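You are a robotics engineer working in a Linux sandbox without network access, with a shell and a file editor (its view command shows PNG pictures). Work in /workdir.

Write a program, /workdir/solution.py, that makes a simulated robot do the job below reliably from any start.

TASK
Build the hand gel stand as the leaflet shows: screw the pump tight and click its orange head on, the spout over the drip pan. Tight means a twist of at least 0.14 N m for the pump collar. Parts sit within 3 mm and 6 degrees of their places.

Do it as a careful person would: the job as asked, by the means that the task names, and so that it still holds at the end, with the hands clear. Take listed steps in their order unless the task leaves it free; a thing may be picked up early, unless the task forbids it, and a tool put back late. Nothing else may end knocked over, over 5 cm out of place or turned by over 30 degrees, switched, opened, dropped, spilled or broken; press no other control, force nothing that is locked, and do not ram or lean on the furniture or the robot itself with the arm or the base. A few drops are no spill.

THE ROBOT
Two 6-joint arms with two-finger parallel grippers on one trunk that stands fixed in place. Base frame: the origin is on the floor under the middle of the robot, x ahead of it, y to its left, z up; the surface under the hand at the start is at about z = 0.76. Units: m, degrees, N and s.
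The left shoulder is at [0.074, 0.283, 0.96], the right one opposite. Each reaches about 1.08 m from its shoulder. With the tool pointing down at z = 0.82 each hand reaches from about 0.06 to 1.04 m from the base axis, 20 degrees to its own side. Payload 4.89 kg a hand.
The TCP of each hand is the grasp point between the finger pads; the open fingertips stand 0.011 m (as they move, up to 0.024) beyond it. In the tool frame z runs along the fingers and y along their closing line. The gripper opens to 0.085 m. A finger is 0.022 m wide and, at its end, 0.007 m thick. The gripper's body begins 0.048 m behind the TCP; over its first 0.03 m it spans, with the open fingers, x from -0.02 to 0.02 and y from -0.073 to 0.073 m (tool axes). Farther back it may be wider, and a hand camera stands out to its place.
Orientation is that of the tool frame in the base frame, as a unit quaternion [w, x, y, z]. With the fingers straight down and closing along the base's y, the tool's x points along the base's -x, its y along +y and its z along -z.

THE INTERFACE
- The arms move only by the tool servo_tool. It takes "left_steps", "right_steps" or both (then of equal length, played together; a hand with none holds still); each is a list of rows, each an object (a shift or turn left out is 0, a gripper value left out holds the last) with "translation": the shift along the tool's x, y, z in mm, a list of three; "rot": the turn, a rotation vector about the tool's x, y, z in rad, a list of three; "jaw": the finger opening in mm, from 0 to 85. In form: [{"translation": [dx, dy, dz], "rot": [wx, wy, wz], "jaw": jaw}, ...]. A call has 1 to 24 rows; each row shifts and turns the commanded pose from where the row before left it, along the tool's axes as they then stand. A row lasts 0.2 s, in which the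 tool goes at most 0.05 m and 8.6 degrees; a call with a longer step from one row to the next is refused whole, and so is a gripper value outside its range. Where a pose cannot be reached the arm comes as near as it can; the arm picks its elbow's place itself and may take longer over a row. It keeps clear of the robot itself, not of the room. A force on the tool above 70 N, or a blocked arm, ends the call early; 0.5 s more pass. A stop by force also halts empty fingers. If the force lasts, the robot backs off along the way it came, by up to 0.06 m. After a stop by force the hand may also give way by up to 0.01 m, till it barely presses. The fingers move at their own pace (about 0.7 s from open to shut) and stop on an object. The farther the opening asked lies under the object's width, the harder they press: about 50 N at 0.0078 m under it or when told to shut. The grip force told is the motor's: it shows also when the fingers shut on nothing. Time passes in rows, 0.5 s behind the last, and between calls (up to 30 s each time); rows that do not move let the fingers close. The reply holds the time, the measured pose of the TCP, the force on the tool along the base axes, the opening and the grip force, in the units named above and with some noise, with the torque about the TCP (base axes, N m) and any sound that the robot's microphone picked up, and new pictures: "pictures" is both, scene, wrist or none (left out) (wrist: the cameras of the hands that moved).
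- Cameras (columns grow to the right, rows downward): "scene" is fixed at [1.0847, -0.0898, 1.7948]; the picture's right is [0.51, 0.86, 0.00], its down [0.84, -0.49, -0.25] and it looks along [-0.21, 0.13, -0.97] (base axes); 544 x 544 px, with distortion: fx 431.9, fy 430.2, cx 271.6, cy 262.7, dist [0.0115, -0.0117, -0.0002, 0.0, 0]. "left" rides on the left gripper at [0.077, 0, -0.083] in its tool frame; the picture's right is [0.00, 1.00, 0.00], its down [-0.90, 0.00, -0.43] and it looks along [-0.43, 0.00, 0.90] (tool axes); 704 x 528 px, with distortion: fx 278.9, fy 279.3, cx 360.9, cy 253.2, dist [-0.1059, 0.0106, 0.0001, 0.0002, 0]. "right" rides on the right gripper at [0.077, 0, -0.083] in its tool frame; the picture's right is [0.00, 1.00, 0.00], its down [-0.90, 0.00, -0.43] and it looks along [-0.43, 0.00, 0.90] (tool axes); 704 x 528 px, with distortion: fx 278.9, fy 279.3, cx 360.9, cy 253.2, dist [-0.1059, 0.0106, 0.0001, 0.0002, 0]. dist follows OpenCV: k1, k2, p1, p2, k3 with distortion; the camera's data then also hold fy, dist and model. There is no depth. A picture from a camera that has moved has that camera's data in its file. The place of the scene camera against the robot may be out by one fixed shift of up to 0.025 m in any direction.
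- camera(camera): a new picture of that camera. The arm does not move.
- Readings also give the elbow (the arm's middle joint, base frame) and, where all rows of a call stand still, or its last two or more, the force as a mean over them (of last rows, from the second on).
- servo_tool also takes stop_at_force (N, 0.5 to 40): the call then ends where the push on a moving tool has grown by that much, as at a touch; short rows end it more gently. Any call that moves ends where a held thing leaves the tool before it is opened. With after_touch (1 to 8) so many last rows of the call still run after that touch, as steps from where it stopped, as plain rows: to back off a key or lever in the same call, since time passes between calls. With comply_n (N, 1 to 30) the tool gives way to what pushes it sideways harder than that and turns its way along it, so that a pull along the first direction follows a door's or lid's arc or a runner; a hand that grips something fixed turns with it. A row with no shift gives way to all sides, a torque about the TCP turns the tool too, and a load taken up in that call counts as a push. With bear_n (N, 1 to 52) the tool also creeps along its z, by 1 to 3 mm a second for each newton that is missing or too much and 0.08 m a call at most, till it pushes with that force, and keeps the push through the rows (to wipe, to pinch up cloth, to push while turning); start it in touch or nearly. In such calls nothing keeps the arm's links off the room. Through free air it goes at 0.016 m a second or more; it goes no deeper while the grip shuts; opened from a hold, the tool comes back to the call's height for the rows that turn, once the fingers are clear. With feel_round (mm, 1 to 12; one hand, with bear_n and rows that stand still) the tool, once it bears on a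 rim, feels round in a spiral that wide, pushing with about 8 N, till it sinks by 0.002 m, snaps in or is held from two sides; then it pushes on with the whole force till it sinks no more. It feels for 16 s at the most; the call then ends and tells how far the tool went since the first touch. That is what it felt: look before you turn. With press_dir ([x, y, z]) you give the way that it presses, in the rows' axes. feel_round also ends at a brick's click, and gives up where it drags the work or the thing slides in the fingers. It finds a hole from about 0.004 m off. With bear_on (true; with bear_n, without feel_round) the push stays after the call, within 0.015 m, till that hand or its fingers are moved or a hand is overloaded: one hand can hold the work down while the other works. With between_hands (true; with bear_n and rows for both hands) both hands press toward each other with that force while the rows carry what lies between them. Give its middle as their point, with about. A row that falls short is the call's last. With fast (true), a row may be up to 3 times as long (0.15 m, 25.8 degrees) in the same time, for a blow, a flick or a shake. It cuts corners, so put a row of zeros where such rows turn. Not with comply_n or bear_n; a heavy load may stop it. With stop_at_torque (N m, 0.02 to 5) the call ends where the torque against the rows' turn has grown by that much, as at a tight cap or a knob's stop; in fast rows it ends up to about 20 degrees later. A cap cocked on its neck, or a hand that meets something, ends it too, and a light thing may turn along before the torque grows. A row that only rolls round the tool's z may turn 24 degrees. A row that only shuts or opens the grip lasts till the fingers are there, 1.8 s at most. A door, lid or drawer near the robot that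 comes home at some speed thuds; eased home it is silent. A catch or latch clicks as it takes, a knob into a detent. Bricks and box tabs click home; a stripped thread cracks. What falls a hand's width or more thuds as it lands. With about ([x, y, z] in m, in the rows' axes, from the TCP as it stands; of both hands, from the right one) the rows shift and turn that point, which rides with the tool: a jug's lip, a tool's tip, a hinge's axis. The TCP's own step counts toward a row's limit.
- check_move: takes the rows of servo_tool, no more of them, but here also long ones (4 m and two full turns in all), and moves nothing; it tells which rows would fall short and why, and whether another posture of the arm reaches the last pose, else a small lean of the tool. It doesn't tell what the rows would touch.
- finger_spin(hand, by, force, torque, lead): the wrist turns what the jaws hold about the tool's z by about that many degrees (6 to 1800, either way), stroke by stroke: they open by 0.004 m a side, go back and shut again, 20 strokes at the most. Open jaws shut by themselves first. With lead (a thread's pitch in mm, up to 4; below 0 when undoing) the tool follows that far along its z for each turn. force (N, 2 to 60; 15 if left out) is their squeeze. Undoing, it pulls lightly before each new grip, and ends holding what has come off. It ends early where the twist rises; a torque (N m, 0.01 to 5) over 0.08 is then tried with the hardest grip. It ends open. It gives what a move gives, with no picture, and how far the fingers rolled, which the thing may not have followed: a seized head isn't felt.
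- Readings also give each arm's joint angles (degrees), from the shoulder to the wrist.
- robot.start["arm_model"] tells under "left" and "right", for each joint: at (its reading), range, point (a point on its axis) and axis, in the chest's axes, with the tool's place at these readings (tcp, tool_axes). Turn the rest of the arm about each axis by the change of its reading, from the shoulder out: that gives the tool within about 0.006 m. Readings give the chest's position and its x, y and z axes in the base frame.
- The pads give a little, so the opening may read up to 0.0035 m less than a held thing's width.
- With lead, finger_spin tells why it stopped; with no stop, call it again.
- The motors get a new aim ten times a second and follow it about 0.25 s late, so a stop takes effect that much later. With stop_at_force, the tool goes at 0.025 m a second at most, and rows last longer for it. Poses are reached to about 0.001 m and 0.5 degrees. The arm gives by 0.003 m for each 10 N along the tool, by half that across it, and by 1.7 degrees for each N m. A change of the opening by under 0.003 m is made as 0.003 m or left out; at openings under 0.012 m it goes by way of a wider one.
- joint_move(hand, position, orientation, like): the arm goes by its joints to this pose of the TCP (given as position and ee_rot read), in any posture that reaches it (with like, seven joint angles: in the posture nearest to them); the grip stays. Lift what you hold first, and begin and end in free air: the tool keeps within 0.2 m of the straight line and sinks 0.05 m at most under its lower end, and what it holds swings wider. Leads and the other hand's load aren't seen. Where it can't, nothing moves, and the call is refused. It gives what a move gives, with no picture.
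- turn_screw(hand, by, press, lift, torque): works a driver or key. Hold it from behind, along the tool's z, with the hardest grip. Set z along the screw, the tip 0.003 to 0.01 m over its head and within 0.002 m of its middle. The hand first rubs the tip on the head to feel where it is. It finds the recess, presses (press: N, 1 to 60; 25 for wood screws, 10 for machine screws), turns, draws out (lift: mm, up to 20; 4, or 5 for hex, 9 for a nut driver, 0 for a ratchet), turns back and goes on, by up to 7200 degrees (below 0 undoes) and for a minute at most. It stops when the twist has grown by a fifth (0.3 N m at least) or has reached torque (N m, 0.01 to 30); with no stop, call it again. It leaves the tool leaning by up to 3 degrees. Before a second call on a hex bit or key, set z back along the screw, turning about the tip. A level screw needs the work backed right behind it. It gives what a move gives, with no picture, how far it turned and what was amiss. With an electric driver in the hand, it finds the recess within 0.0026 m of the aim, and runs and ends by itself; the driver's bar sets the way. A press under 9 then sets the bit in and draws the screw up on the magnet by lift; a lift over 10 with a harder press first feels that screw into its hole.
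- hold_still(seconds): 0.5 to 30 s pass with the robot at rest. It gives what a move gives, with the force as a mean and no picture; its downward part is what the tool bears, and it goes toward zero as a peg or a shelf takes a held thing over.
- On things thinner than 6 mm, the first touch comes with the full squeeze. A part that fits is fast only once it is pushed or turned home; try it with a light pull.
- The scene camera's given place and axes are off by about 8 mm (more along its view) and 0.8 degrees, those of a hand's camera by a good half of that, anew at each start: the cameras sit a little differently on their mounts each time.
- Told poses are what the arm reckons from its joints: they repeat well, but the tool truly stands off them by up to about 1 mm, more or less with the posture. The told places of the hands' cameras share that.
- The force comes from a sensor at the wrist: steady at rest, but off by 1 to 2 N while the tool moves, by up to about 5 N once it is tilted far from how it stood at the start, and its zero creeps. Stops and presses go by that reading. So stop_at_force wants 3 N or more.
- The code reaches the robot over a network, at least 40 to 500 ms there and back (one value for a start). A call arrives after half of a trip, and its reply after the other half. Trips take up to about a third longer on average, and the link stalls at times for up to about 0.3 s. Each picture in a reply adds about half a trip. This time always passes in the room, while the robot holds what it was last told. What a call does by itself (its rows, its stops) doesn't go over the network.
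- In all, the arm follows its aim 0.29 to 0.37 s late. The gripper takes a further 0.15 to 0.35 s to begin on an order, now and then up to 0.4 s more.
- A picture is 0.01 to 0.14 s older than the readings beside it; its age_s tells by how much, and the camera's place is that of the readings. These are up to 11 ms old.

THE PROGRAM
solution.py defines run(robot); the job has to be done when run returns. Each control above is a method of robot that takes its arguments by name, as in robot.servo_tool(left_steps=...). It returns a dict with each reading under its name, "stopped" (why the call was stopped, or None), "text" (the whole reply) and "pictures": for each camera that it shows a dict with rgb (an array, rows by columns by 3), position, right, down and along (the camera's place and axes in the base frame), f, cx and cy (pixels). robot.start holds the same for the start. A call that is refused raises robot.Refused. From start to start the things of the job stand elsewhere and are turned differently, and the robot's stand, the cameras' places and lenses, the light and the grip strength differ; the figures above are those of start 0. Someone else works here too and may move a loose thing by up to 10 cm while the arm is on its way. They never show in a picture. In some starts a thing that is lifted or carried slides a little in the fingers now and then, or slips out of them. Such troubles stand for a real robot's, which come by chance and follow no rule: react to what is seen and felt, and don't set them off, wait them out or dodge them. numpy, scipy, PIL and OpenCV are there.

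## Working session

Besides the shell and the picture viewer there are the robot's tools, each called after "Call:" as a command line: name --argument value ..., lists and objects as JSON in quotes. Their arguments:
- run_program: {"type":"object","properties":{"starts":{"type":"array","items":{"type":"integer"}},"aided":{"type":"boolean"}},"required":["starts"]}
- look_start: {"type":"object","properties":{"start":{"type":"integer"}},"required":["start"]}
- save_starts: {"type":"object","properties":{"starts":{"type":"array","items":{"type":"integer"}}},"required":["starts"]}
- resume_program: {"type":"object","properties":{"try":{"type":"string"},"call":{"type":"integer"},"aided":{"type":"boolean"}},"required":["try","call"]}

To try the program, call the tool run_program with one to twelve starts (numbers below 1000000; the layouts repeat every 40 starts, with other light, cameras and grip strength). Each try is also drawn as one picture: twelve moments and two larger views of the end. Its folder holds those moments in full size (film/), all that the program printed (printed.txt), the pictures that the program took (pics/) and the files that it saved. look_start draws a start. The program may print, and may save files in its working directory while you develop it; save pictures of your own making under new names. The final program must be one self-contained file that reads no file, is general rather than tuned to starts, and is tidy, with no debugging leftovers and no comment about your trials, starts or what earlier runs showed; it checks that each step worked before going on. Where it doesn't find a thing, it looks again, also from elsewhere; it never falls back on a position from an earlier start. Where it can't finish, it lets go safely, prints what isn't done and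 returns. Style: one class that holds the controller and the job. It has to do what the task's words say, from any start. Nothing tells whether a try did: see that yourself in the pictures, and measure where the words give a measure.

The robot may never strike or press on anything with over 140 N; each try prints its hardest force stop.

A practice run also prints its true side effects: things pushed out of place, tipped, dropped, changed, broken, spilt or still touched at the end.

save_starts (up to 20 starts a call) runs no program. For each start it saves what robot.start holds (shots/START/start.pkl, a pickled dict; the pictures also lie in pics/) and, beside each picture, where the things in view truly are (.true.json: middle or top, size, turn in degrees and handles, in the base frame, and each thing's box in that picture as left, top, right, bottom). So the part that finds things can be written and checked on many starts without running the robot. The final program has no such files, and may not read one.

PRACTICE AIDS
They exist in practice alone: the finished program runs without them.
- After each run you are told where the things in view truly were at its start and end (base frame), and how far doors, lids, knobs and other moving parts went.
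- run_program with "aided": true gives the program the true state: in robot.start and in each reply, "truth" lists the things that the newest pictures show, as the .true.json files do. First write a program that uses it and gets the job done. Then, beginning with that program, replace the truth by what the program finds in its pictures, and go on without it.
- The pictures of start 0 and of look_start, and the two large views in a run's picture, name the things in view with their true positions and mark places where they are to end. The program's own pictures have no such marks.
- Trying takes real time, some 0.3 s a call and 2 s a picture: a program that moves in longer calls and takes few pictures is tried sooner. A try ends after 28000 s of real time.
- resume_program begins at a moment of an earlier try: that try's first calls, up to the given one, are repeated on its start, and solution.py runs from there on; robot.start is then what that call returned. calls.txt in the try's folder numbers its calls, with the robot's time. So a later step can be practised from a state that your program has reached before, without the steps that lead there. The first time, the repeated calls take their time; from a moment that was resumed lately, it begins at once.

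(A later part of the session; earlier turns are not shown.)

Call:
run_program --starts '[16,17,18,19,20,21,22,23,24,25,27,28]' --aided true

```text
start 16: the program ran to its end; ended at 107 s after 43 calls; force stops 0; side effects: none; picture: runs/031_start16/film.png
truly, at the start (base frame, m): drip pan middle [0.563, 0.221, 0.781], turned -76.0 degrees; drip grid middle [0.774, 0.229, 0.785], turned -19.0 degrees; square post middle [0.805, 0.13, 0.866], turned -90.0 degrees; bottle cradle middle [0.674, 0.129, 0.786], turned 108.0 degrees; spacer sleeve middle [0.795, 0.337, 0.788], turned 3.0 degrees; empty refill bottle middle [0.714, -0.152, 0.826], turned 134.0 degrees; neck ring middle [0.597, -0.284, 0.781], turned 145.0 degrees; hand gel sign middle [0.844, -0.285, 0.816], turned 18.0 degrees; pump collar middle [0.889, -0.133, 0.777], turned -96.0 degrees; pump head middle [0.507, -0.171, 0.769], turned -83.0 degrees; wet wipe pack middle [0.602, 0.509, 0.836], turned -7.0 degrees; gel stand foot middle [0.693, -0.02, 0.783], turned -90.0 degrees; green parts board middle [0.71, -0.02, 0.808], turned -90.0 degrees; wet wipe pack middle [0.708, 0.462, 0.785], turned -4.0 degrees; wet wipe pack middle [0.692, 0.565, 0.876], turned -87.0 degrees; wet wipe pack middle [0.434, 0.488, 0.785], turned -40.0 degrees
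truly, at the end (base frame, m): drip pan middle [0.563, 0.221, 0.781], turned -76.0 degrees; drip grid middle [0.774, 0.229, 0.785], turned -19.0 degrees; square post middle [0.805, 0.13, 0.866], turned -90.0 degrees; bottle cradle middle [0.674, 0.129, 0.786], turned 108.0 degrees; spacer sleeve middle [0.795, 0.337, 0.788], turned 3.0 degrees; empty refill bottle middle [0.714, -0.152, 0.826], turned 134.0 degrees; neck ring middle [0.597, -0.284, 0.781], turned 145.0 degrees; hand gel sign middle [0.844, -0.285, 0.816], turned 18.0 degrees; pump collar middle [0.889, -0.133, 0.777], turned -96.0 degrees; pump head middle [0.507, -0.171, 0.769], turned -83.0 degrees; gel stand foot middle [0.693, -0.02, 0.783], turned -90.0 degrees; green parts board middle [0.71, -0.02, 0.808], turned -90.0 degrees; gel stand leaflet middle [1.047, -0.162, 0.893], turned -90.0 degrees; travel wipe sachet middle [0.453, 0.538, 0.815], turned -78.0 degrees; kitchen scale middle [0.74, -0.5, 0.769], turned -90.0 degrees; wet wipe pack middle [0.602, 0.509, 0.836], turned -7.0 degrees
truly, parts that move: kitchen scale tare button slides from 0 (shut) to 2 (open) mm: -0 at the start, -0 to -0 on the way, -0 at the end
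board 0.87 0.81 [-0.7 -0.7  0.5] leaflet 0.71 [-2.62 -0.26  1.44  0.29 -0.3  -0.01]
cpu 2.9801114560000004 calls 43 17 clock 106.8

start 17: the program ran to its end; ended at 98 s after 43 calls; force stops 0; side effects: none; picture: runs/031_start17/film.png
truly, at the start (base frame, m): drip pan middle [0.934, -0.321, 0.777], turned -149.0 degrees; drip grid middle [0.721, -0.303, 0.785], turned 121.0 degrees; square post middle [0.645, -0.18, 0.866], turned 90.0 degrees; bottle cradle middle [0.851, -0.194, 0.786], turned -33.0 degrees; spacer sleeve middle [0.541, -0.326, 0.774], turned -97.0 degrees; empty refill bottle middle [0.75, 0.12, 0.826], turned 94.0 degrees; neck ring middle [0.899, 0.117, 0.78], turned -31.0 degrees; hand gel sign middle [0.589, 0.196, 0.816], turned -171.0 degrees; pump collar middle [0.593, 0.01, 0.777], turned 0.0 degrees; pump head middle [0.903, -0.07, 0.78], turned 110.0 degrees; gel stand leaflet middle [0.399, 0.0, 0.893], turned 92.0 degrees; wet wipe pack middle [0.742, -0.512, 0.785], turned 176.0 degrees; gel stand foot middle [0.757, -0.03, 0.783], turned 90.0 degrees; wet wipe pack middle [0.758, -0.615, 0.876], turned 93.0 degrees; green parts board middle [0.74, -0.03, 0.808], turned 90.0 degrees; wet wipe pack middle [0.848, -0.559, 0.836], turned 173.0 degrees
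truly, at the end (base frame, m): drip pan middle [0.934, -0.321, 0.777], turned -149.0 degrees; drip grid middle [0.721, -0.303, 0.785], turned 121.0 degrees; square post middle [0.645, -0.18, 0.866], turned 90.0 degrees; bottle cradle middle [0.851, -0.194, 0.786], turned -33.0 degrees; spacer sleeve middle [0.541, -0.326, 0.774], turned -97.0 degrees; empty refill bottle middle [0.75, 0.12, 0.826], turned 94.0 degrees; neck ring middle [0.899, 0.117, 0.78], turned -31.0 degrees; hand gel sign middle [0.589, 0.196, 0.816], turned -171.0 degrees; pump collar middle [0.593, 0.01, 0.777], turned 0.0 degrees; pump head middle [0.903, -0.07, 0.78], turned 110.0 degrees; gel stand foot middle [0.757, -0.03, 0.783], turned 90.0 degrees; green parts board middle [0.74, -0.03, 0.808], turned 90.0 degrees; spray bottle middle [0.37, 0.69, 0.895], turned -70.0 degrees; gel stand leaflet middle [0.399, 0.0, 0.893], turned 92.0 degrees; kitchen scale middle [0.71, 0.45, 0.769], turned 90.0 degrees
truly, parts that move: kitchen scale tare button slides from 0 (shut) to 2 (open) mm: -0 at the start, -0 to -0 on the way, -0 at the end
board 0.88 0.82 [ 0.8 -0.6  0.4] leaflet 0.66 [-0.32  0.01  0.95 -0.27 -0.7  -0.1 ]
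cpu 3.0216146650000004 calls 43 17 clock 97.6

start 18: the program ran to its end; ended at 104 s after 44 calls; force stops 0; side effects: none; picture: runs/031_start18/film.png
truly, at the start (base frame, m): drip pan middle [1.003, -0.009, 0.77], turned 172.0 degrees; drip grid middle [0.697, -0.382, 0.78], turned 162.0 degrees; square post middle [0.695, -0.18, 0.866], turned 90.0 degrees; bottle cradle middle [0.913, -0.161, 0.786], turned 65.0 degrees; spacer sleeve middle [0.671, -0.286, 0.799], turned 8.0 degrees; empty refill bottle middle [0.8, 0.12, 0.826], turned 94.0 degrees; neck ring middle [0.861, 0.269, 0.781], turned 52.0 degrees; hand gel sign middle [0.663, 0.198, 0.816], turned 136.0 degrees; pump collar middle [0.638, -0.179, 0.788], turned -81.0 degrees; pump head middle [0.953, 0.073, 0.78], turned 106.0 degrees; kitchen scale middle [0.76, 0.45, 0.769], turned 90.0 degrees; gel stand leaflet middle [0.448, 0.105, 0.893], turned 94.0 degrees; kitchen scale tare button middle [0.846, 0.505, 0.779], slid to -0.0 (shut 0.0, open 0.002); green parts board middle [0.79, -0.03, 0.808], turned 90.0 degrees; gel stand foot middle [0.807, -0.03, 0.783], turned 90.0 degrees
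truly, at the end (base frame, m): drip pan middle [1.003, -0.009, 0.77], turned 172.0 degrees; drip grid middle [0.697, -0.382, 0.78], turned 162.0 degrees; square post middle [0.695, -0.18, 0.866], turned 90.0 degrees; bottle cradle middle [0.913, -0.161, 0.786], turned 65.0 degrees; spacer sleeve middle [0.671, -0.286, 0.799], turned 8.0 degrees; empty refill bottle middle [0.8, 0.12, 0.826], turned 94.0 degrees; neck ring middle [0.861, 0.269, 0.781], turned 52.0 degrees; hand gel sign middle [0.663, 0.198, 0.816], turned 136.0 degrees; pump collar middle [0.638, -0.179, 0.788], turned -81.0 degrees; pump head middle [0.953, 0.073, 0.78], turned 106.0 degrees; gel stand foot middle [0.807, -0.03, 0.783], turned 90.0 degrees; green parts board middle [0.79, -0.03, 0.808], turned 90.0 degrees; spray bottle middle [0.42, 0.69, 0.895], turned -70.0 degrees; wet wipe pack middle [0.792, -0.512, 0.785], turned 176.0 degrees; wet wipe pack middle [0.898, -0.559, 0.836], turned 173.0 degrees; wet wipe pack middle [0.808, -0.615, 0.876], turned 93.0 degrees
truly, parts that move: kitchen scale tare button slides from 0 (shut) to 2 (open) mm: -0 at the start, -0 to -0 on the way, -0 at the end
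board 0.82 0.8 [-0.6  0.5  0.4] leaflet 0.69 [-1.69  0.    1.13  0.07 -0.65 -0.3 ]
cpu 2.876883168 calls 44 19 clock 104.0

start 19: the program ran to its end; ended at 104 s after 40 calls; force stops 0; side effects: none; picture: runs/031_start19/film.png
truly, at the start (base frame, m): drip pan middle [0.911, -0.141, 0.781], turned 38.0 degrees; drip grid middle [0.653, -0.313, 0.78], turned -17.0 degrees; square post middle [0.695, -0.13, 0.866], turned 90.0 degrees; bottle cradle middle [0.999, 0.116, 0.775], turned 107.0 degrees; spacer sleeve middle [0.739, -0.293, 0.799], turned 136.0 degrees; empty refill bottle middle [0.8, 0.17, 0.826], turned 94.0 degrees; neck ring middle [0.856, 0.266, 0.781], turned -27.0 degrees; hand gel sign middle [0.718, 0.263, 0.816], turned -104.0 degrees; pump collar middle [0.606, -0.145, 0.787], turned -75.0 degrees; pump head middle [0.87, 0.166, 0.78], turned 147.0 degrees; gel stand leaflet middle [0.463, 0.006, 0.893], turned 90.0 degrees; green parts board middle [0.79, 0.02, 0.808], turned 90.0 degrees; gel stand foot middle [0.807, 0.02, 0.783], turned 90.0 degrees; kitchen scale middle [0.76, 0.5, 0.769], turned 90.0 degrees
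truly, at the end (base frame, m): drip pan middle [0.911, -0.141, 0.781], turned 38.0 degrees; drip grid middle [0.653, -0.313, 0.78], turned -17.0 degrees; square post middle [0.695, -0.13, 0.866], turned 90.0 degrees; bottle cradle middle [0.999, 0.116, 0.775], turned 107.0 degrees; spacer sleeve middle [0.739, -0.293, 0.799], turned 136.0 degrees; empty refill bottle middle [0.8, 0.17, 0.826], turned 94.0 degrees; neck ring middle [0.856, 0.266, 0.781], turned -27.0 degrees; hand gel sign middle [0.718, 0.263, 0.816], turned -104.0 degrees; pump collar middle [0.606, -0.145, 0.787], turned -75.0 degrees; pump head middle [0.87, 0.166, 0.78], turned 147.0 degrees; gel stand foot middle [0.807, 0.02, 0.783], turned 90.0 degrees; green parts board middle [0.79, 0.02, 0.808], turned 90.0 degrees; gel stand leaflet middle [0.463, 0.006, 0.893], turned 90.0 degrees; spray bottle middle [0.42, 0.74, 0.895], turned -70.0 degrees; kitchen scale middle [0.76, 0.5, 0.769], turned 90.0 degrees
truly, parts that move: kitchen scale tare button slides from 0 (shut) to 2 (open) mm: -0 at the start, -0 to -0 on the way, -0 at the end
board 0.85 0.83 [0.6 1.2 0.4] leaflet 0.62 [-0.95  1.26  0.34  0.17 -1.19  0.26]
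cpu 2.945509756 calls 40 19 clock 103.2

start 20: the program ran to its end; ended at 112 s after 44 calls; force stops 0; side effects: none; picture: runs/031_start20/film.png
truly, at the start (base frame, m): drip pan middle [0.946, -0.262, 0.77], turned -60.0 degrees; drip grid middle [0.747, -0.314, 0.785], turned -154.0 degrees; square post middle [0.645, -0.18, 0.866], turned 90.0 degrees; bottle cradle middle [0.955, -0.01, 0.775], turned 79.0 degrees; spacer sleeve middle [0.652, -0.23, 0.799], turned 175.0 degrees; empty refill bottle middle [0.688, 0.382, 0.802], turned -9.0 degrees; neck ring middle [0.937, 0.104, 0.77], turned 157.0 degrees; hand gel sign middle [0.611, 0.219, 0.816], turned 133.0 degrees; pump collar middle [0.583, -0.004, 0.777], turned 47.0 degrees; pump head middle [0.77, 0.151, 0.78], turned 171.0 degrees; gel stand leaflet middle [0.399, -0.016, 0.893], turned 91.0 degrees; wet wipe pack middle [0.742, -0.512, 0.785], turned 176.0 degrees; green parts board middle [0.74, -0.03, 0.808], turned 90.0 degrees; gel stand foot middle [0.757, -0.03, 0.783], turned 90.0 degrees; wet wipe pack middle [0.758, -0.615, 0.876], turned 93.0 degrees; kitchen scale middle [0.71, 0.45, 0.769], turned 90.0 degrees
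truly, at the end (base frame, m): drip pan middle [0.946, -0.262, 0.77], turned -60.0 degrees; drip grid middle [0.747, -0.314, 0.785], turned -154.0 degrees; square post middle [0.645, -0.18, 0.866], turned 90.0 degrees; bottle cradle middle [0.955, -0.01, 0.775], turned 79.0 degrees; spacer sleeve middle [0.652, -0.23, 0.799], turned 175.0 degrees; empty refill bottle middle [0.688, 0.382, 0.802], turned -9.0 degrees; neck ring middle [0.937, 0.104, 0.77], turned 157.0 degrees; hand gel sign middle [0.611, 0.219, 0.816], turned 133.0 degrees; pump collar middle [0.583, -0.004, 0.777], turned 47.0 degrees; pump head middle [0.77, 0.151, 0.78], turned 171.0 degrees; gel stand foot middle [0.757, -0.03, 0.783], turned 90.0 degrees; green parts board middle [0.74, -0.03, 0.808], turned 90.0 degrees; gel stand leaflet middle [0.399, -0.016, 0.893], turned 91.0 degrees
truly, parts that move: kitchen scale tare button slides from 0 (shut) to 2 (open) mm: -0 at the start, -0 to -0 on the way, -0 at the end
board 0.9 0.85 [0.8 0.2 0.4] leaflet 0.67 [-0.82 -1.36  0.82 -0.03 -0.72  0.09]
cpu 2.9788095990000003 calls 44 17 clock 111.6

start 21: the program ran to its end; ended at 110 s after 44 calls; force stops 0; side effects: none; picture: runs/031_start21/film.png
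truly, at the start (base frame, m): drip pan middle [0.774, -0.248, 0.781], turned 8.0 degrees; drip grid middle [0.582, -0.467, 0.78], turned 82.0 degrees; square post middle [0.645, -0.28, 0.866], turned 90.0 degrees; bottle cradle middle [0.927, -0.233, 0.775], turned -179.0 degrees; spacer sleeve middle [0.715, -0.327, 0.799], turned 111.0 degrees; empty refill bottle middle [0.75, 0.02, 0.826], turned 94.0 degrees; neck ring middle [0.794, 0.141, 0.781], turned -79.0 degrees; hand gel sign middle [0.544, 0.028, 0.792], turned -94.0 degrees; pump collar middle [0.678, -0.008, 0.788], turned -35.0 degrees; pump head middle [0.932, -0.049, 0.769], turned -177.0 degrees; wet wipe pack middle [0.742, -0.612, 0.785], turned 176.0 degrees; wet wipe pack middle [0.758, -0.714, 0.876], turned 93.0 degrees; gel stand leaflet middle [0.417, -0.157, 0.893], turned 86.0 degrees; wet wipe pack middle [0.638, -0.768, 0.834], turned 2.0 degrees; wet wipe pack middle [0.849, -0.659, 0.836], turned 173.0 degrees; wet wipe pack middle [0.599, -0.786, 0.785], turned -111.0 degrees
truly, at the end (base frame, m): drip pan middle [0.774, -0.248, 0.781], turned 8.0 degrees; drip grid middle [0.582, -0.467, 0.78], turned 82.0 degrees; square post middle [0.645, -0.28, 0.866], turned 90.0 degrees; bottle cradle middle [0.927, -0.233, 0.775], turned -179.0 degrees; spacer sleeve middle [0.715, -0.327, 0.799], turned 111.0 degrees; empty refill bottle middle [0.75, 0.02, 0.826], turned 94.0 degrees; neck ring middle [0.794, 0.141, 0.781], turned -79.0 degrees; hand gel sign middle [0.544, 0.028, 0.792], turned -94.0 degrees; pump collar middle [0.678, -0.008, 0.788], turned -35.0 degrees; pump head middle [0.932, -0.049, 0.769], turned -177.0 degrees; spray bottle trigger middle [0.357, 0.625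, 0.985], turned to -0.0 degrees (shut 0.0, open 20.0); gel stand foot middle [0.757, -0.13, 0.783], turned 90.0 degrees; green parts board middle [0.74, -0.13, 0.808], turned 90.0 degrees; gel stand leaflet middle [0.417, -0.157, 0.893], turned 86.0 degrees; spray bottle middle [0.37, 0.59, 0.895], turned -70.0 degrees; sponge middle [0.53, 0.58, 0.776]
truly, parts that move: spray bottle trigger turns from 0 (shut) to 20 (open) degrees: -0 at the start, -0 to -0 on the way, -0 at the end; kitchen scale tare button slides from 0 (shut) to 2 (open) mm: -0 at the start, -0 to -0 on the way, -0 at the end
board 0.87 0.82 [1.6 1.8 0.4] leaflet 0.68 [ 0.25  0.92  0.6  -0.33 -0.5   0.23]
cpu 2.8466628620000005 calls 44 19 clock 109.7

start 22: the program ran to its end; ended at 100 s after 42 calls; force stops 0; side effects: none; picture: runs/031_start22/film.png
truly, at the start (base frame, m): drip pan middle [0.569, 0.21, 0.781], turned -176.0 degrees; drip grid middle [0.744, 0.275, 0.785], turned -12.0 degrees; square post middle [0.805, 0.13, 0.866], turned -90.0 degrees; bottle cradle middle [0.594, 0.126, 0.786], turned -99.0 degrees; spacer sleeve middle [0.912, 0.281, 0.774], turned -87.0 degrees; empty refill bottle middle [0.912, -0.221, 0.788], turned 126.0 degrees; neck ring middle [0.666, -0.282, 0.781], turned 150.0 degrees; hand gel sign middle [0.805, -0.285, 0.816], turned -90.0 degrees; pump collar middle [0.731, 0.118, 0.788], turned 161.0 degrees; pump head middle [0.521, -0.131, 0.769], turned -35.0 degrees; wet wipe pack middle [0.692, 0.565, 0.876], turned -87.0 degrees; wet wipe pack middle [0.602, 0.509, 0.836], turned -7.0 degrees; wet wipe pack middle [0.708, 0.462, 0.785], turned -4.0 degrees; gel stand foot middle [0.693, -0.02, 0.783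], turned -90.0 degrees; green parts board middle [0.71, -0.02, 0.808], turned -90.0 degrees; wet wipe pack middle [0.813, 0.618, 0.834], turned -178.0 degrees
truly, at the end (base frame, m): drip pan middle [0.569, 0.21, 0.781], turned -176.0 degrees; drip grid middle [0.744, 0.275, 0.785], turned -12.0 degrees; square post middle [0.805, 0.13, 0.866], turned -90.0 degrees; bottle cradle middle [0.594, 0.126, 0.786], turned -99.0 degrees; spacer sleeve middle [0.912, 0.281, 0.774], turned -87.0 degrees; empty refill bottle middle [0.912, -0.221, 0.788], turned 126.0 degrees; neck ring middle [0.666, -0.282, 0.781], turned 150.0 degrees; hand gel sign middle [0.805, -0.285, 0.816], turned -90.0 degrees; pump collar middle [0.731, 0.118, 0.788], turned 161.0 degrees; pump head middle [0.521, -0.131, 0.769], turned -35.0 degrees; gel stand foot middle [0.693, -0.02, 0.783], turned -90.0 degrees; green parts board middle [0.71, -0.02, 0.808], turned -90.0 degrees; travel wipe sachet middle [0.453, 0.538, 0.815], turned -78.0 degrees; wet wipe pack middle [0.602, 0.509, 0.836], turned -7.0 degrees; wet wipe pack middle [0.434, 0.488, 0.785], turned -40.0 degrees; wet wipe pack middle [0.597, 0.648, 0.834], turned -165.0 degrees
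board 0.86 0.82 [-0.3  0.2  0.5] leaflet 0.69 [-3.19  0.41  1.83 -0.07 -0.56  0.2 ]
cpu 2.8706217809999997 calls 42 16 clock 99.5

start 23: the program ran to its end; ended at 119 s after 45 calls; force stops 0; side effects: none; picture: runs/031_start23/film.png
truly, at the start (base frame, m): drip pan middle [0.512, 0.088, 0.77], turned -89.0 degrees; drip grid middle [0.713, 0.15, 0.785], turned 112.0 degrees; square post middle [0.805, 0.13, 0.866], turned -90.0 degrees; bottle cradle middle [0.52, -0.088, 0.782], turned 100.0 degrees; spacer sleeve middle [0.752, 0.315, 0.799], turned 159.0 degrees; empty refill bottle middle [0.696, -0.154, 0.826], turned 15.0 degrees; neck ring middle [0.611, -0.344, 0.781], turned -92.0 degrees; hand gel sign middle [0.843, -0.087, 0.816], turned -120.0 degrees; pump collar middle [0.872, 0.007, 0.777], turned -168.0 degrees; pump head middle [0.603, -0.171, 0.78], turned 85.0 degrees; wet wipe pack middle [0.602, 0.509, 0.836], turned -7.0 degrees; wet wipe pack middle [0.692, 0.565, 0.876], turned -87.0 degrees; wet wipe pack middle [0.708, 0.462, 0.785], turned -4.0 degrees; gel stand foot middle [0.693, -0.02, 0.783], turned -90.0 degrees; travel wipe sachet middle [0.453, 0.538, 0.815], turned -78.0 degrees; green parts board middle [0.71, -0.02, 0.808], turned -90.0 degrees
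truly, at the end (base frame, m): drip pan middle [0.512, 0.088, 0.77], turned -89.0 degrees; drip grid middle [0.713, 0.15, 0.785], turned 112.0 degrees; square post middle [0.805, 0.13, 0.866], turned -90.0 degrees; bottle cradle middle [0.52, -0.088, 0.782], turned 100.0 degrees; spacer sleeve middle [0.752, 0.315, 0.799], turned 159.0 degrees; empty refill bottle middle [0.696, -0.154, 0.826], turned 15.0 degrees; neck ring middle [0.611, -0.344, 0.781], turned -92.0 degrees; hand gel sign middle [0.843, -0.087, 0.816], turned -120.0 degrees; pump collar middle [0.872, 0.007, 0.777], turned -168.0 degrees; pump head middle [0.603, -0.171, 0.78], turned 85.0 degrees; gel stand foot middle [0.693, -0.02, 0.783], turned -90.0 degrees; green parts board middle [0.71, -0.02, 0.808], turned -90.0 degrees; travel wipe sachet middle [0.453, 0.538, 0.815], turned -78.0 degrees; wet wipe pack middle [0.602, 0.509, 0.836], turned -7.0 degrees; wet wipe pack middle [0.434, 0.488, 0.785], turned -40.0 degrees; wet wipe pack middle [0.597, 0.648, 0.834], turned -165.0 degrees
truly, parts that move: kitchen scale tare button slides from 0 (shut) to 2 (open) mm: -0 at the start, -0 to -0 on the way, -0 at the end
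board 0.87 0.83 [-1.6 -0.7  0.5] leaflet 0.65 [-1.26  1.38  0.62 -0.19 -0.37 -0.43]
cpu 2.968531112 calls 45 17 clock 118.1

start 24: the program ran to its end; ended at 115 s after 45 calls; force stops 0; side effects: none; picture: runs/031_start24/film.png
truly, at the start (base frame, m): drip pan middle [0.825, -0.44, 0.781], turned -90.0 degrees; drip grid middle [0.574, -0.422, 0.78], turned 109.0 degrees; square post middle [0.645, -0.28, 0.866], turned 90.0 degrees; bottle cradle middle [0.831, -0.282, 0.786], turned -4.0 degrees; spacer sleeve middle [0.699, -0.365, 0.799], turned 166.0 degrees; empty refill bottle middle [0.754, 0.032, 0.826], turned -153.0 degrees; neck ring middle [0.754, 0.2, 0.781], turned -130.0 degrees; hand gel sign middle [0.599, 0.138, 0.816], turned 11.0 degrees; pump collar middle [0.581, 0.043, 0.788], turned 45.0 degrees; pump head middle [0.883, 0.064, 0.78], turned -152.0 degrees; gel stand leaflet middle [0.411, -0.141, 0.893], turned 89.0 degrees; wet wipe pack middle [0.742, -0.612, 0.785], turned 176.0 degrees; gel stand foot middle [0.757, -0.13, 0.783], turned 90.0 degrees; green parts board middle [0.74, -0.13, 0.808], turned 90.0 degrees; wet wipe pack middle [0.758, -0.714, 0.876], turned 93.0 degrees; wet wipe pack middle [0.849, -0.659, 0.836], turned 173.0 degrees
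truly, at the end (base frame, m): drip pan middle [0.825, -0.44, 0.781], turned -90.0 degrees; drip grid middle [0.574, -0.422, 0.78], turned 109.0 degrees; square post middle [0.645, -0.28, 0.866], turned 90.0 degrees; bottle cradle middle [0.831, -0.282, 0.786], turned -4.0 degrees; spacer sleeve middle [0.699, -0.365, 0.799], turned 166.0 degrees; empty refill bottle middle [0.754, 0.032, 0.826], turned -153.0 degrees; neck ring middle [0.754, 0.2, 0.781], turned -130.0 degrees; hand gel sign middle [0.599, 0.138, 0.816], turned 11.0 degrees; pump collar middle [0.581, 0.043, 0.788], turned 45.0 degrees; pump head middle [0.883, 0.064, 0.78], turned -152.0 degrees; gel stand foot middle [0.757, -0.13, 0.783], turned 90.0 degrees; green parts board middle [0.74, -0.13, 0.808], turned 90.0 degrees; spray bottle middle [0.37, 0.59, 0.895], turned -70.0 degrees; sponge middle [0.53, 0.58, 0.776]
truly, parts that move: kitchen scale tare button slides from 0 (shut) to 2 (open) mm: -0 at the start, -0 to -0 on the way, -0 at the end
board 0.81 0.85 [-0.1  2.   0.4] leaflet 0.75 [-1.77  2.39  1.72 -0.11 -0.49 -0.01]
cpu 2.9922564140000003 calls 45 18 clock 115.1

start 25: the program ran to its end; ended at 124 s after 42 calls; force stops 0; side effects: none; picture: runs/031_start25/film.png
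truly, at the start (base frame, m): drip pan middle [0.936, -0.252, 0.781], turned -59.0 degrees; drip grid middle [0.721, -0.293, 0.785], turned 174.0 degrees; square post middle [0.695, -0.23, 0.866], turned 90.0 degrees; bottle cradle middle [0.975, 0.001, 0.782], turned 156.0 degrees; spacer sleeve middle [0.591, -0.403, 0.774], turned 92.0 degrees; empty refill bottle middle [0.73, 0.258, 0.826], turned 18.0 degrees; neck ring middle [0.987, 0.123, 0.776], turned 108.0 degrees; hand gel sign middle [0.55, 0.158, 0.771], turned -85.0 degrees; pump collar middle [0.595, -0.078, 0.776], turned -177.0 degrees; pump head middle [0.841, 0.156, 0.78], turned 63.0 degrees; gel stand leaflet middle [0.475, -0.152, 0.893], turned 88.0 degrees; green parts board middle [0.79, -0.08, 0.808], turned 90.0 degrees; gel stand foot middle [0.807, -0.08, 0.783], turned 90.0 degrees
truly, at the end (base frame, m): drip pan middle [0.936, -0.252, 0.781], turned -59.0 degrees; drip grid middle [0.721, -0.293, 0.785], turned 174.0 degrees; square post middle [0.695, -0.23, 0.866], turned 90.0 degrees; bottle cradle middle [0.975, 0.001, 0.782], turned 156.0 degrees; spacer sleeve middle [0.591, -0.403, 0.774], turned 92.0 degrees; empty refill bottle middle [0.73, 0.258, 0.826], turned 18.0 degrees; neck ring middle [0.987, 0.123, 0.776], turned 108.0 degrees; hand gel sign middle [0.55, 0.158, 0.771], turned -85.0 degrees; pump collar middle [0.595, -0.078, 0.776], turned -177.0 degrees; pump head middle [0.841, 0.156, 0.78], turned 63.0 degrees; green parts board middle [0.79, -0.08, 0.808], turned 90.0 degrees; gel stand leaflet middle [0.475, -0.152, 0.893], turned 88.0 degrees; gel stand foot middle [0.807, -0.08, 0.783], turned 90.0 degrees; spray bottle middle [0.42, 0.64, 0.895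], turned -70.0 degrees; kitchen scale middle [0.76, 0.4, 0.769], turned 90.0 degrees
truly, parts that move: kitchen scale tare button slides from 0 (shut) to 2 (open) mm: -0 at the start, -0 to -0 on the way, -0 at the end
board 0.84 0.83 [0.5 0.6 0.4] leaflet 0.69 [-0.57  1.49  1.37 -0.19 -0.74  0.32]
cpu 2.8526940990000003 calls 42 17 clock 123.2

start 27: the program ran to its end; ended at 107 s after 44 calls; force stops 0; side effects: none; picture: runs/031_start27/film.png
truly, at the start (base frame, m): drip pan middle [0.666, 0.236, 0.781], turned 87.0 degrees; drip grid middle [0.758, 0.34, 0.78], turned 94.0 degrees; square post middle [0.855, 0.18, 0.866], turned -90.0 degrees; bottle cradle middle [0.563, 0.037, 0.78], turned 161.0 degrees; spacer sleeve middle [0.933, 0.329, 0.788], turned -21.0 degrees; empty refill bottle middle [0.74, -0.091, 0.826], turned -177.0 degrees; neck ring middle [0.699, -0.274, 0.781], turned -179.0 degrees; hand gel sign middle [0.873, -0.168, 0.816], turned -142.0 degrees; pump collar middle [0.885, -0.049, 0.788], turned -88.0 degrees; pump head middle [0.569, -0.101, 0.769], turned -30.0 degrees; gel stand foot middle [0.743, 0.03, 0.783], turned -90.0 degrees; wet wipe pack middle [0.484, 0.538, 0.785], turned -40.0 degrees; travel wipe sachet middle [0.503, 0.588, 0.815], turned -78.0 degrees; wet wipe pack middle [0.652, 0.559, 0.836], turned -7.0 degrees; green parts board middle [0.76, 0.03, 0.808], turned -90.0 degrees
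truly, at the end (base frame, m): drip pan middle [0.666, 0.236, 0.781], turned 87.0 degrees; drip grid middle [0.758, 0.34, 0.78], turned 94.0 degrees; square post middle [0.855, 0.18, 0.866], turned -90.0 degrees; bottle cradle middle [0.563, 0.037, 0.78], turned 161.0 degrees; spacer sleeve middle [0.933, 0.329, 0.788], turned -21.0 degrees; empty refill bottle middle [0.74, -0.091, 0.826], turned -177.0 degrees; neck ring middle [0.699, -0.274, 0.781], turned -179.0 degrees; hand gel sign middle [0.873, -0.168, 0.816], turned -142.0 degrees; pump collar middle [0.885, -0.049, 0.788], turned -88.0 degrees; pump head middle [0.569, -0.101, 0.769], turned -30.0 degrees; gel stand leaflet middle [1.093, -0.034, 0.893], turned -85.0 degrees; green parts board middle [0.76, 0.03, 0.808], turned -90.0 degrees; gel stand foot middle [0.743, 0.03, 0.783], turned -90.0 degrees; kitchen scale middle [0.79, -0.45, 0.769], turned -90.0 degrees; travel wipe sachet middle [0.503, 0.588, 0.815], turned -78.0 degrees; wet wipe pack middle [0.484, 0.538, 0.785], turned -40.0 degrees
truly, parts that move: kitchen scale tare button slides from 0 (shut) to 2 (open) mm: -0 at the start, -0 to -0 on the way, -0 at the end
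board 0.81 0.78 [-3.5  2.1  0.4] leaflet 0.59 [-1.8  -3.86  0.68  0.32 -0.29  0.41]
cpu 2.9594841720000002 calls 44 17 clock 106.8

start 28: the program ran to its end; ended at 108 s after 43 calls; force stops 0; side effects: none; picture: runs/031_start28/film.png
truly, at the start (base frame, m): drip pan middle [0.939, -0.269, 0.781], turned -176.0 degrees; drip grid middle [0.766, -0.318, 0.78], turned 39.0 degrees; square post middle [0.695, -0.13, 0.866], turned 90.0 degrees; bottle cradle middle [0.983, -0.046, 0.78], turned -161.0 degrees; spacer sleeve middle [0.591, -0.24, 0.774], turned 122.0 degrees; empty refill bottle middle [0.802, 0.137, 0.826], turned -165.0 degrees; neck ring middle [0.867, 0.312, 0.781], turned -167.0 degrees; hand gel sign middle [0.655, 0.257, 0.816], turned 168.0 degrees; pump collar middle [0.658, -0.029, 0.788], turned 69.0 degrees; pump head middle [0.946, 0.127, 0.78], turned 157.0 degrees; gel stand leaflet middle [0.469, 0.039, 0.893], turned 93.0 degrees; wet wipe pack middle [0.792, -0.462, 0.785], turned 176.0 degrees; wet wipe pack middle [0.808, -0.565, 0.876], turned 93.0 degrees; wet wipe pack middle [0.687, -0.618, 0.834], turned 2.0 degrees; wet wipe pack middle [0.898, -0.509, 0.836], turned 173.0 degrees; wet wipe pack middle [0.649, -0.636, 0.785], turned -111.0 degrees
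truly, at the end (base frame, m): drip pan middle [0.939, -0.269, 0.781], turned -176.0 degrees; drip grid middle [0.766, -0.318, 0.78], turned 39.0 degrees; square post middle [0.695, -0.13, 0.866], turned 90.0 degrees; bottle cradle middle [0.983, -0.046, 0.78], turned -161.0 degrees; spacer sleeve middle [0.591, -0.24, 0.774], turned 122.0 degrees; empty refill bottle middle [0.802, 0.137, 0.826], turned -165.0 degrees; neck ring middle [0.867, 0.312, 0.781], turned -167.0 degrees; hand gel sign middle [0.655, 0.257, 0.816], turned 168.0 degrees; pump collar middle [0.658, -0.029, 0.788], turned 69.0 degrees; pump head middle [0.946, 0.127, 0.78], turned 157.0 degrees; gel stand foot middle [0.807, 0.02, 0.783], turned 90.0 degrees; green parts board middle [0.79, 0.02, 0.808], turned 90.0 degrees; spray bottle middle [0.42, 0.74, 0.895], turned -70.0 degrees; wet wipe pack middle [0.792, -0.462, 0.785], turned 176.0 degrees; wet wipe pack middle [0.898, -0.509, 0.836], turned 173.0 degrees; gel stand leaflet middle [0.469, 0.039, 0.893], turned 93.0 degrees
truly, parts that move: kitchen scale tare button slides from 0 (shut) to 2 (open) mm: -0 at the start, -0 to -0 on the way, -0 at the end
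board 0.83 0.77 [1.4 0.3 0.4] leaflet 0.59 [ 0.67 -0.89 -0.09 -0.44 -0.17  0.19]
cpu 2.917546372 calls 43 19 clock 107.8
```

```bash
cd /workdir && wc -l src/*.py dev/*.py && ls runs | tail -50
```

```text
   267 src/a_model.py
   141 src/b_arm.py
   164 src/c_fit.py
   235 src/d_find.py
   175 src/m_move.py
    61 src/n_look.py
    74 src/p_plan.py
    37 dev/col.py
   107 dev/dims.py
    27 dev/dims2.py
    35 dev/draw.py
    19 dev/e1.py
    28 dev/e2.py
    56 dev/e3.py
    20 dev/e4.py
    67 dev/exlib.py
    21 dev/kin.py
   109 dev/lab.py
    11 dev/lib.py
    83 dev/v0.py
    20 dev/x1.py
    14 dev/x2.py
  1771 total
008_start16
009_start16
010_start16
011_start16
012_start16
013_start16
014_start16
015_start16
016_start16
017_start16
018_start16
019_start16
020_start16
021_start16
022_start16
023_start16
024_start16
025_start1
026_start1
027_start1
028_start22
028_start26
029_start0
029_start3
029_start8
029_start9
030_start1
030_start10
030_start11
030_start12
030_start13
030_start14
030_start15
030_start2
030_start4
030_start5
030_start6
030_start7
031_start16
031_start17
031_start18
031_start19
031_start20
031_start21
031_start22
031_start23
031_start24
031_start25
031_start27
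031_start28
```

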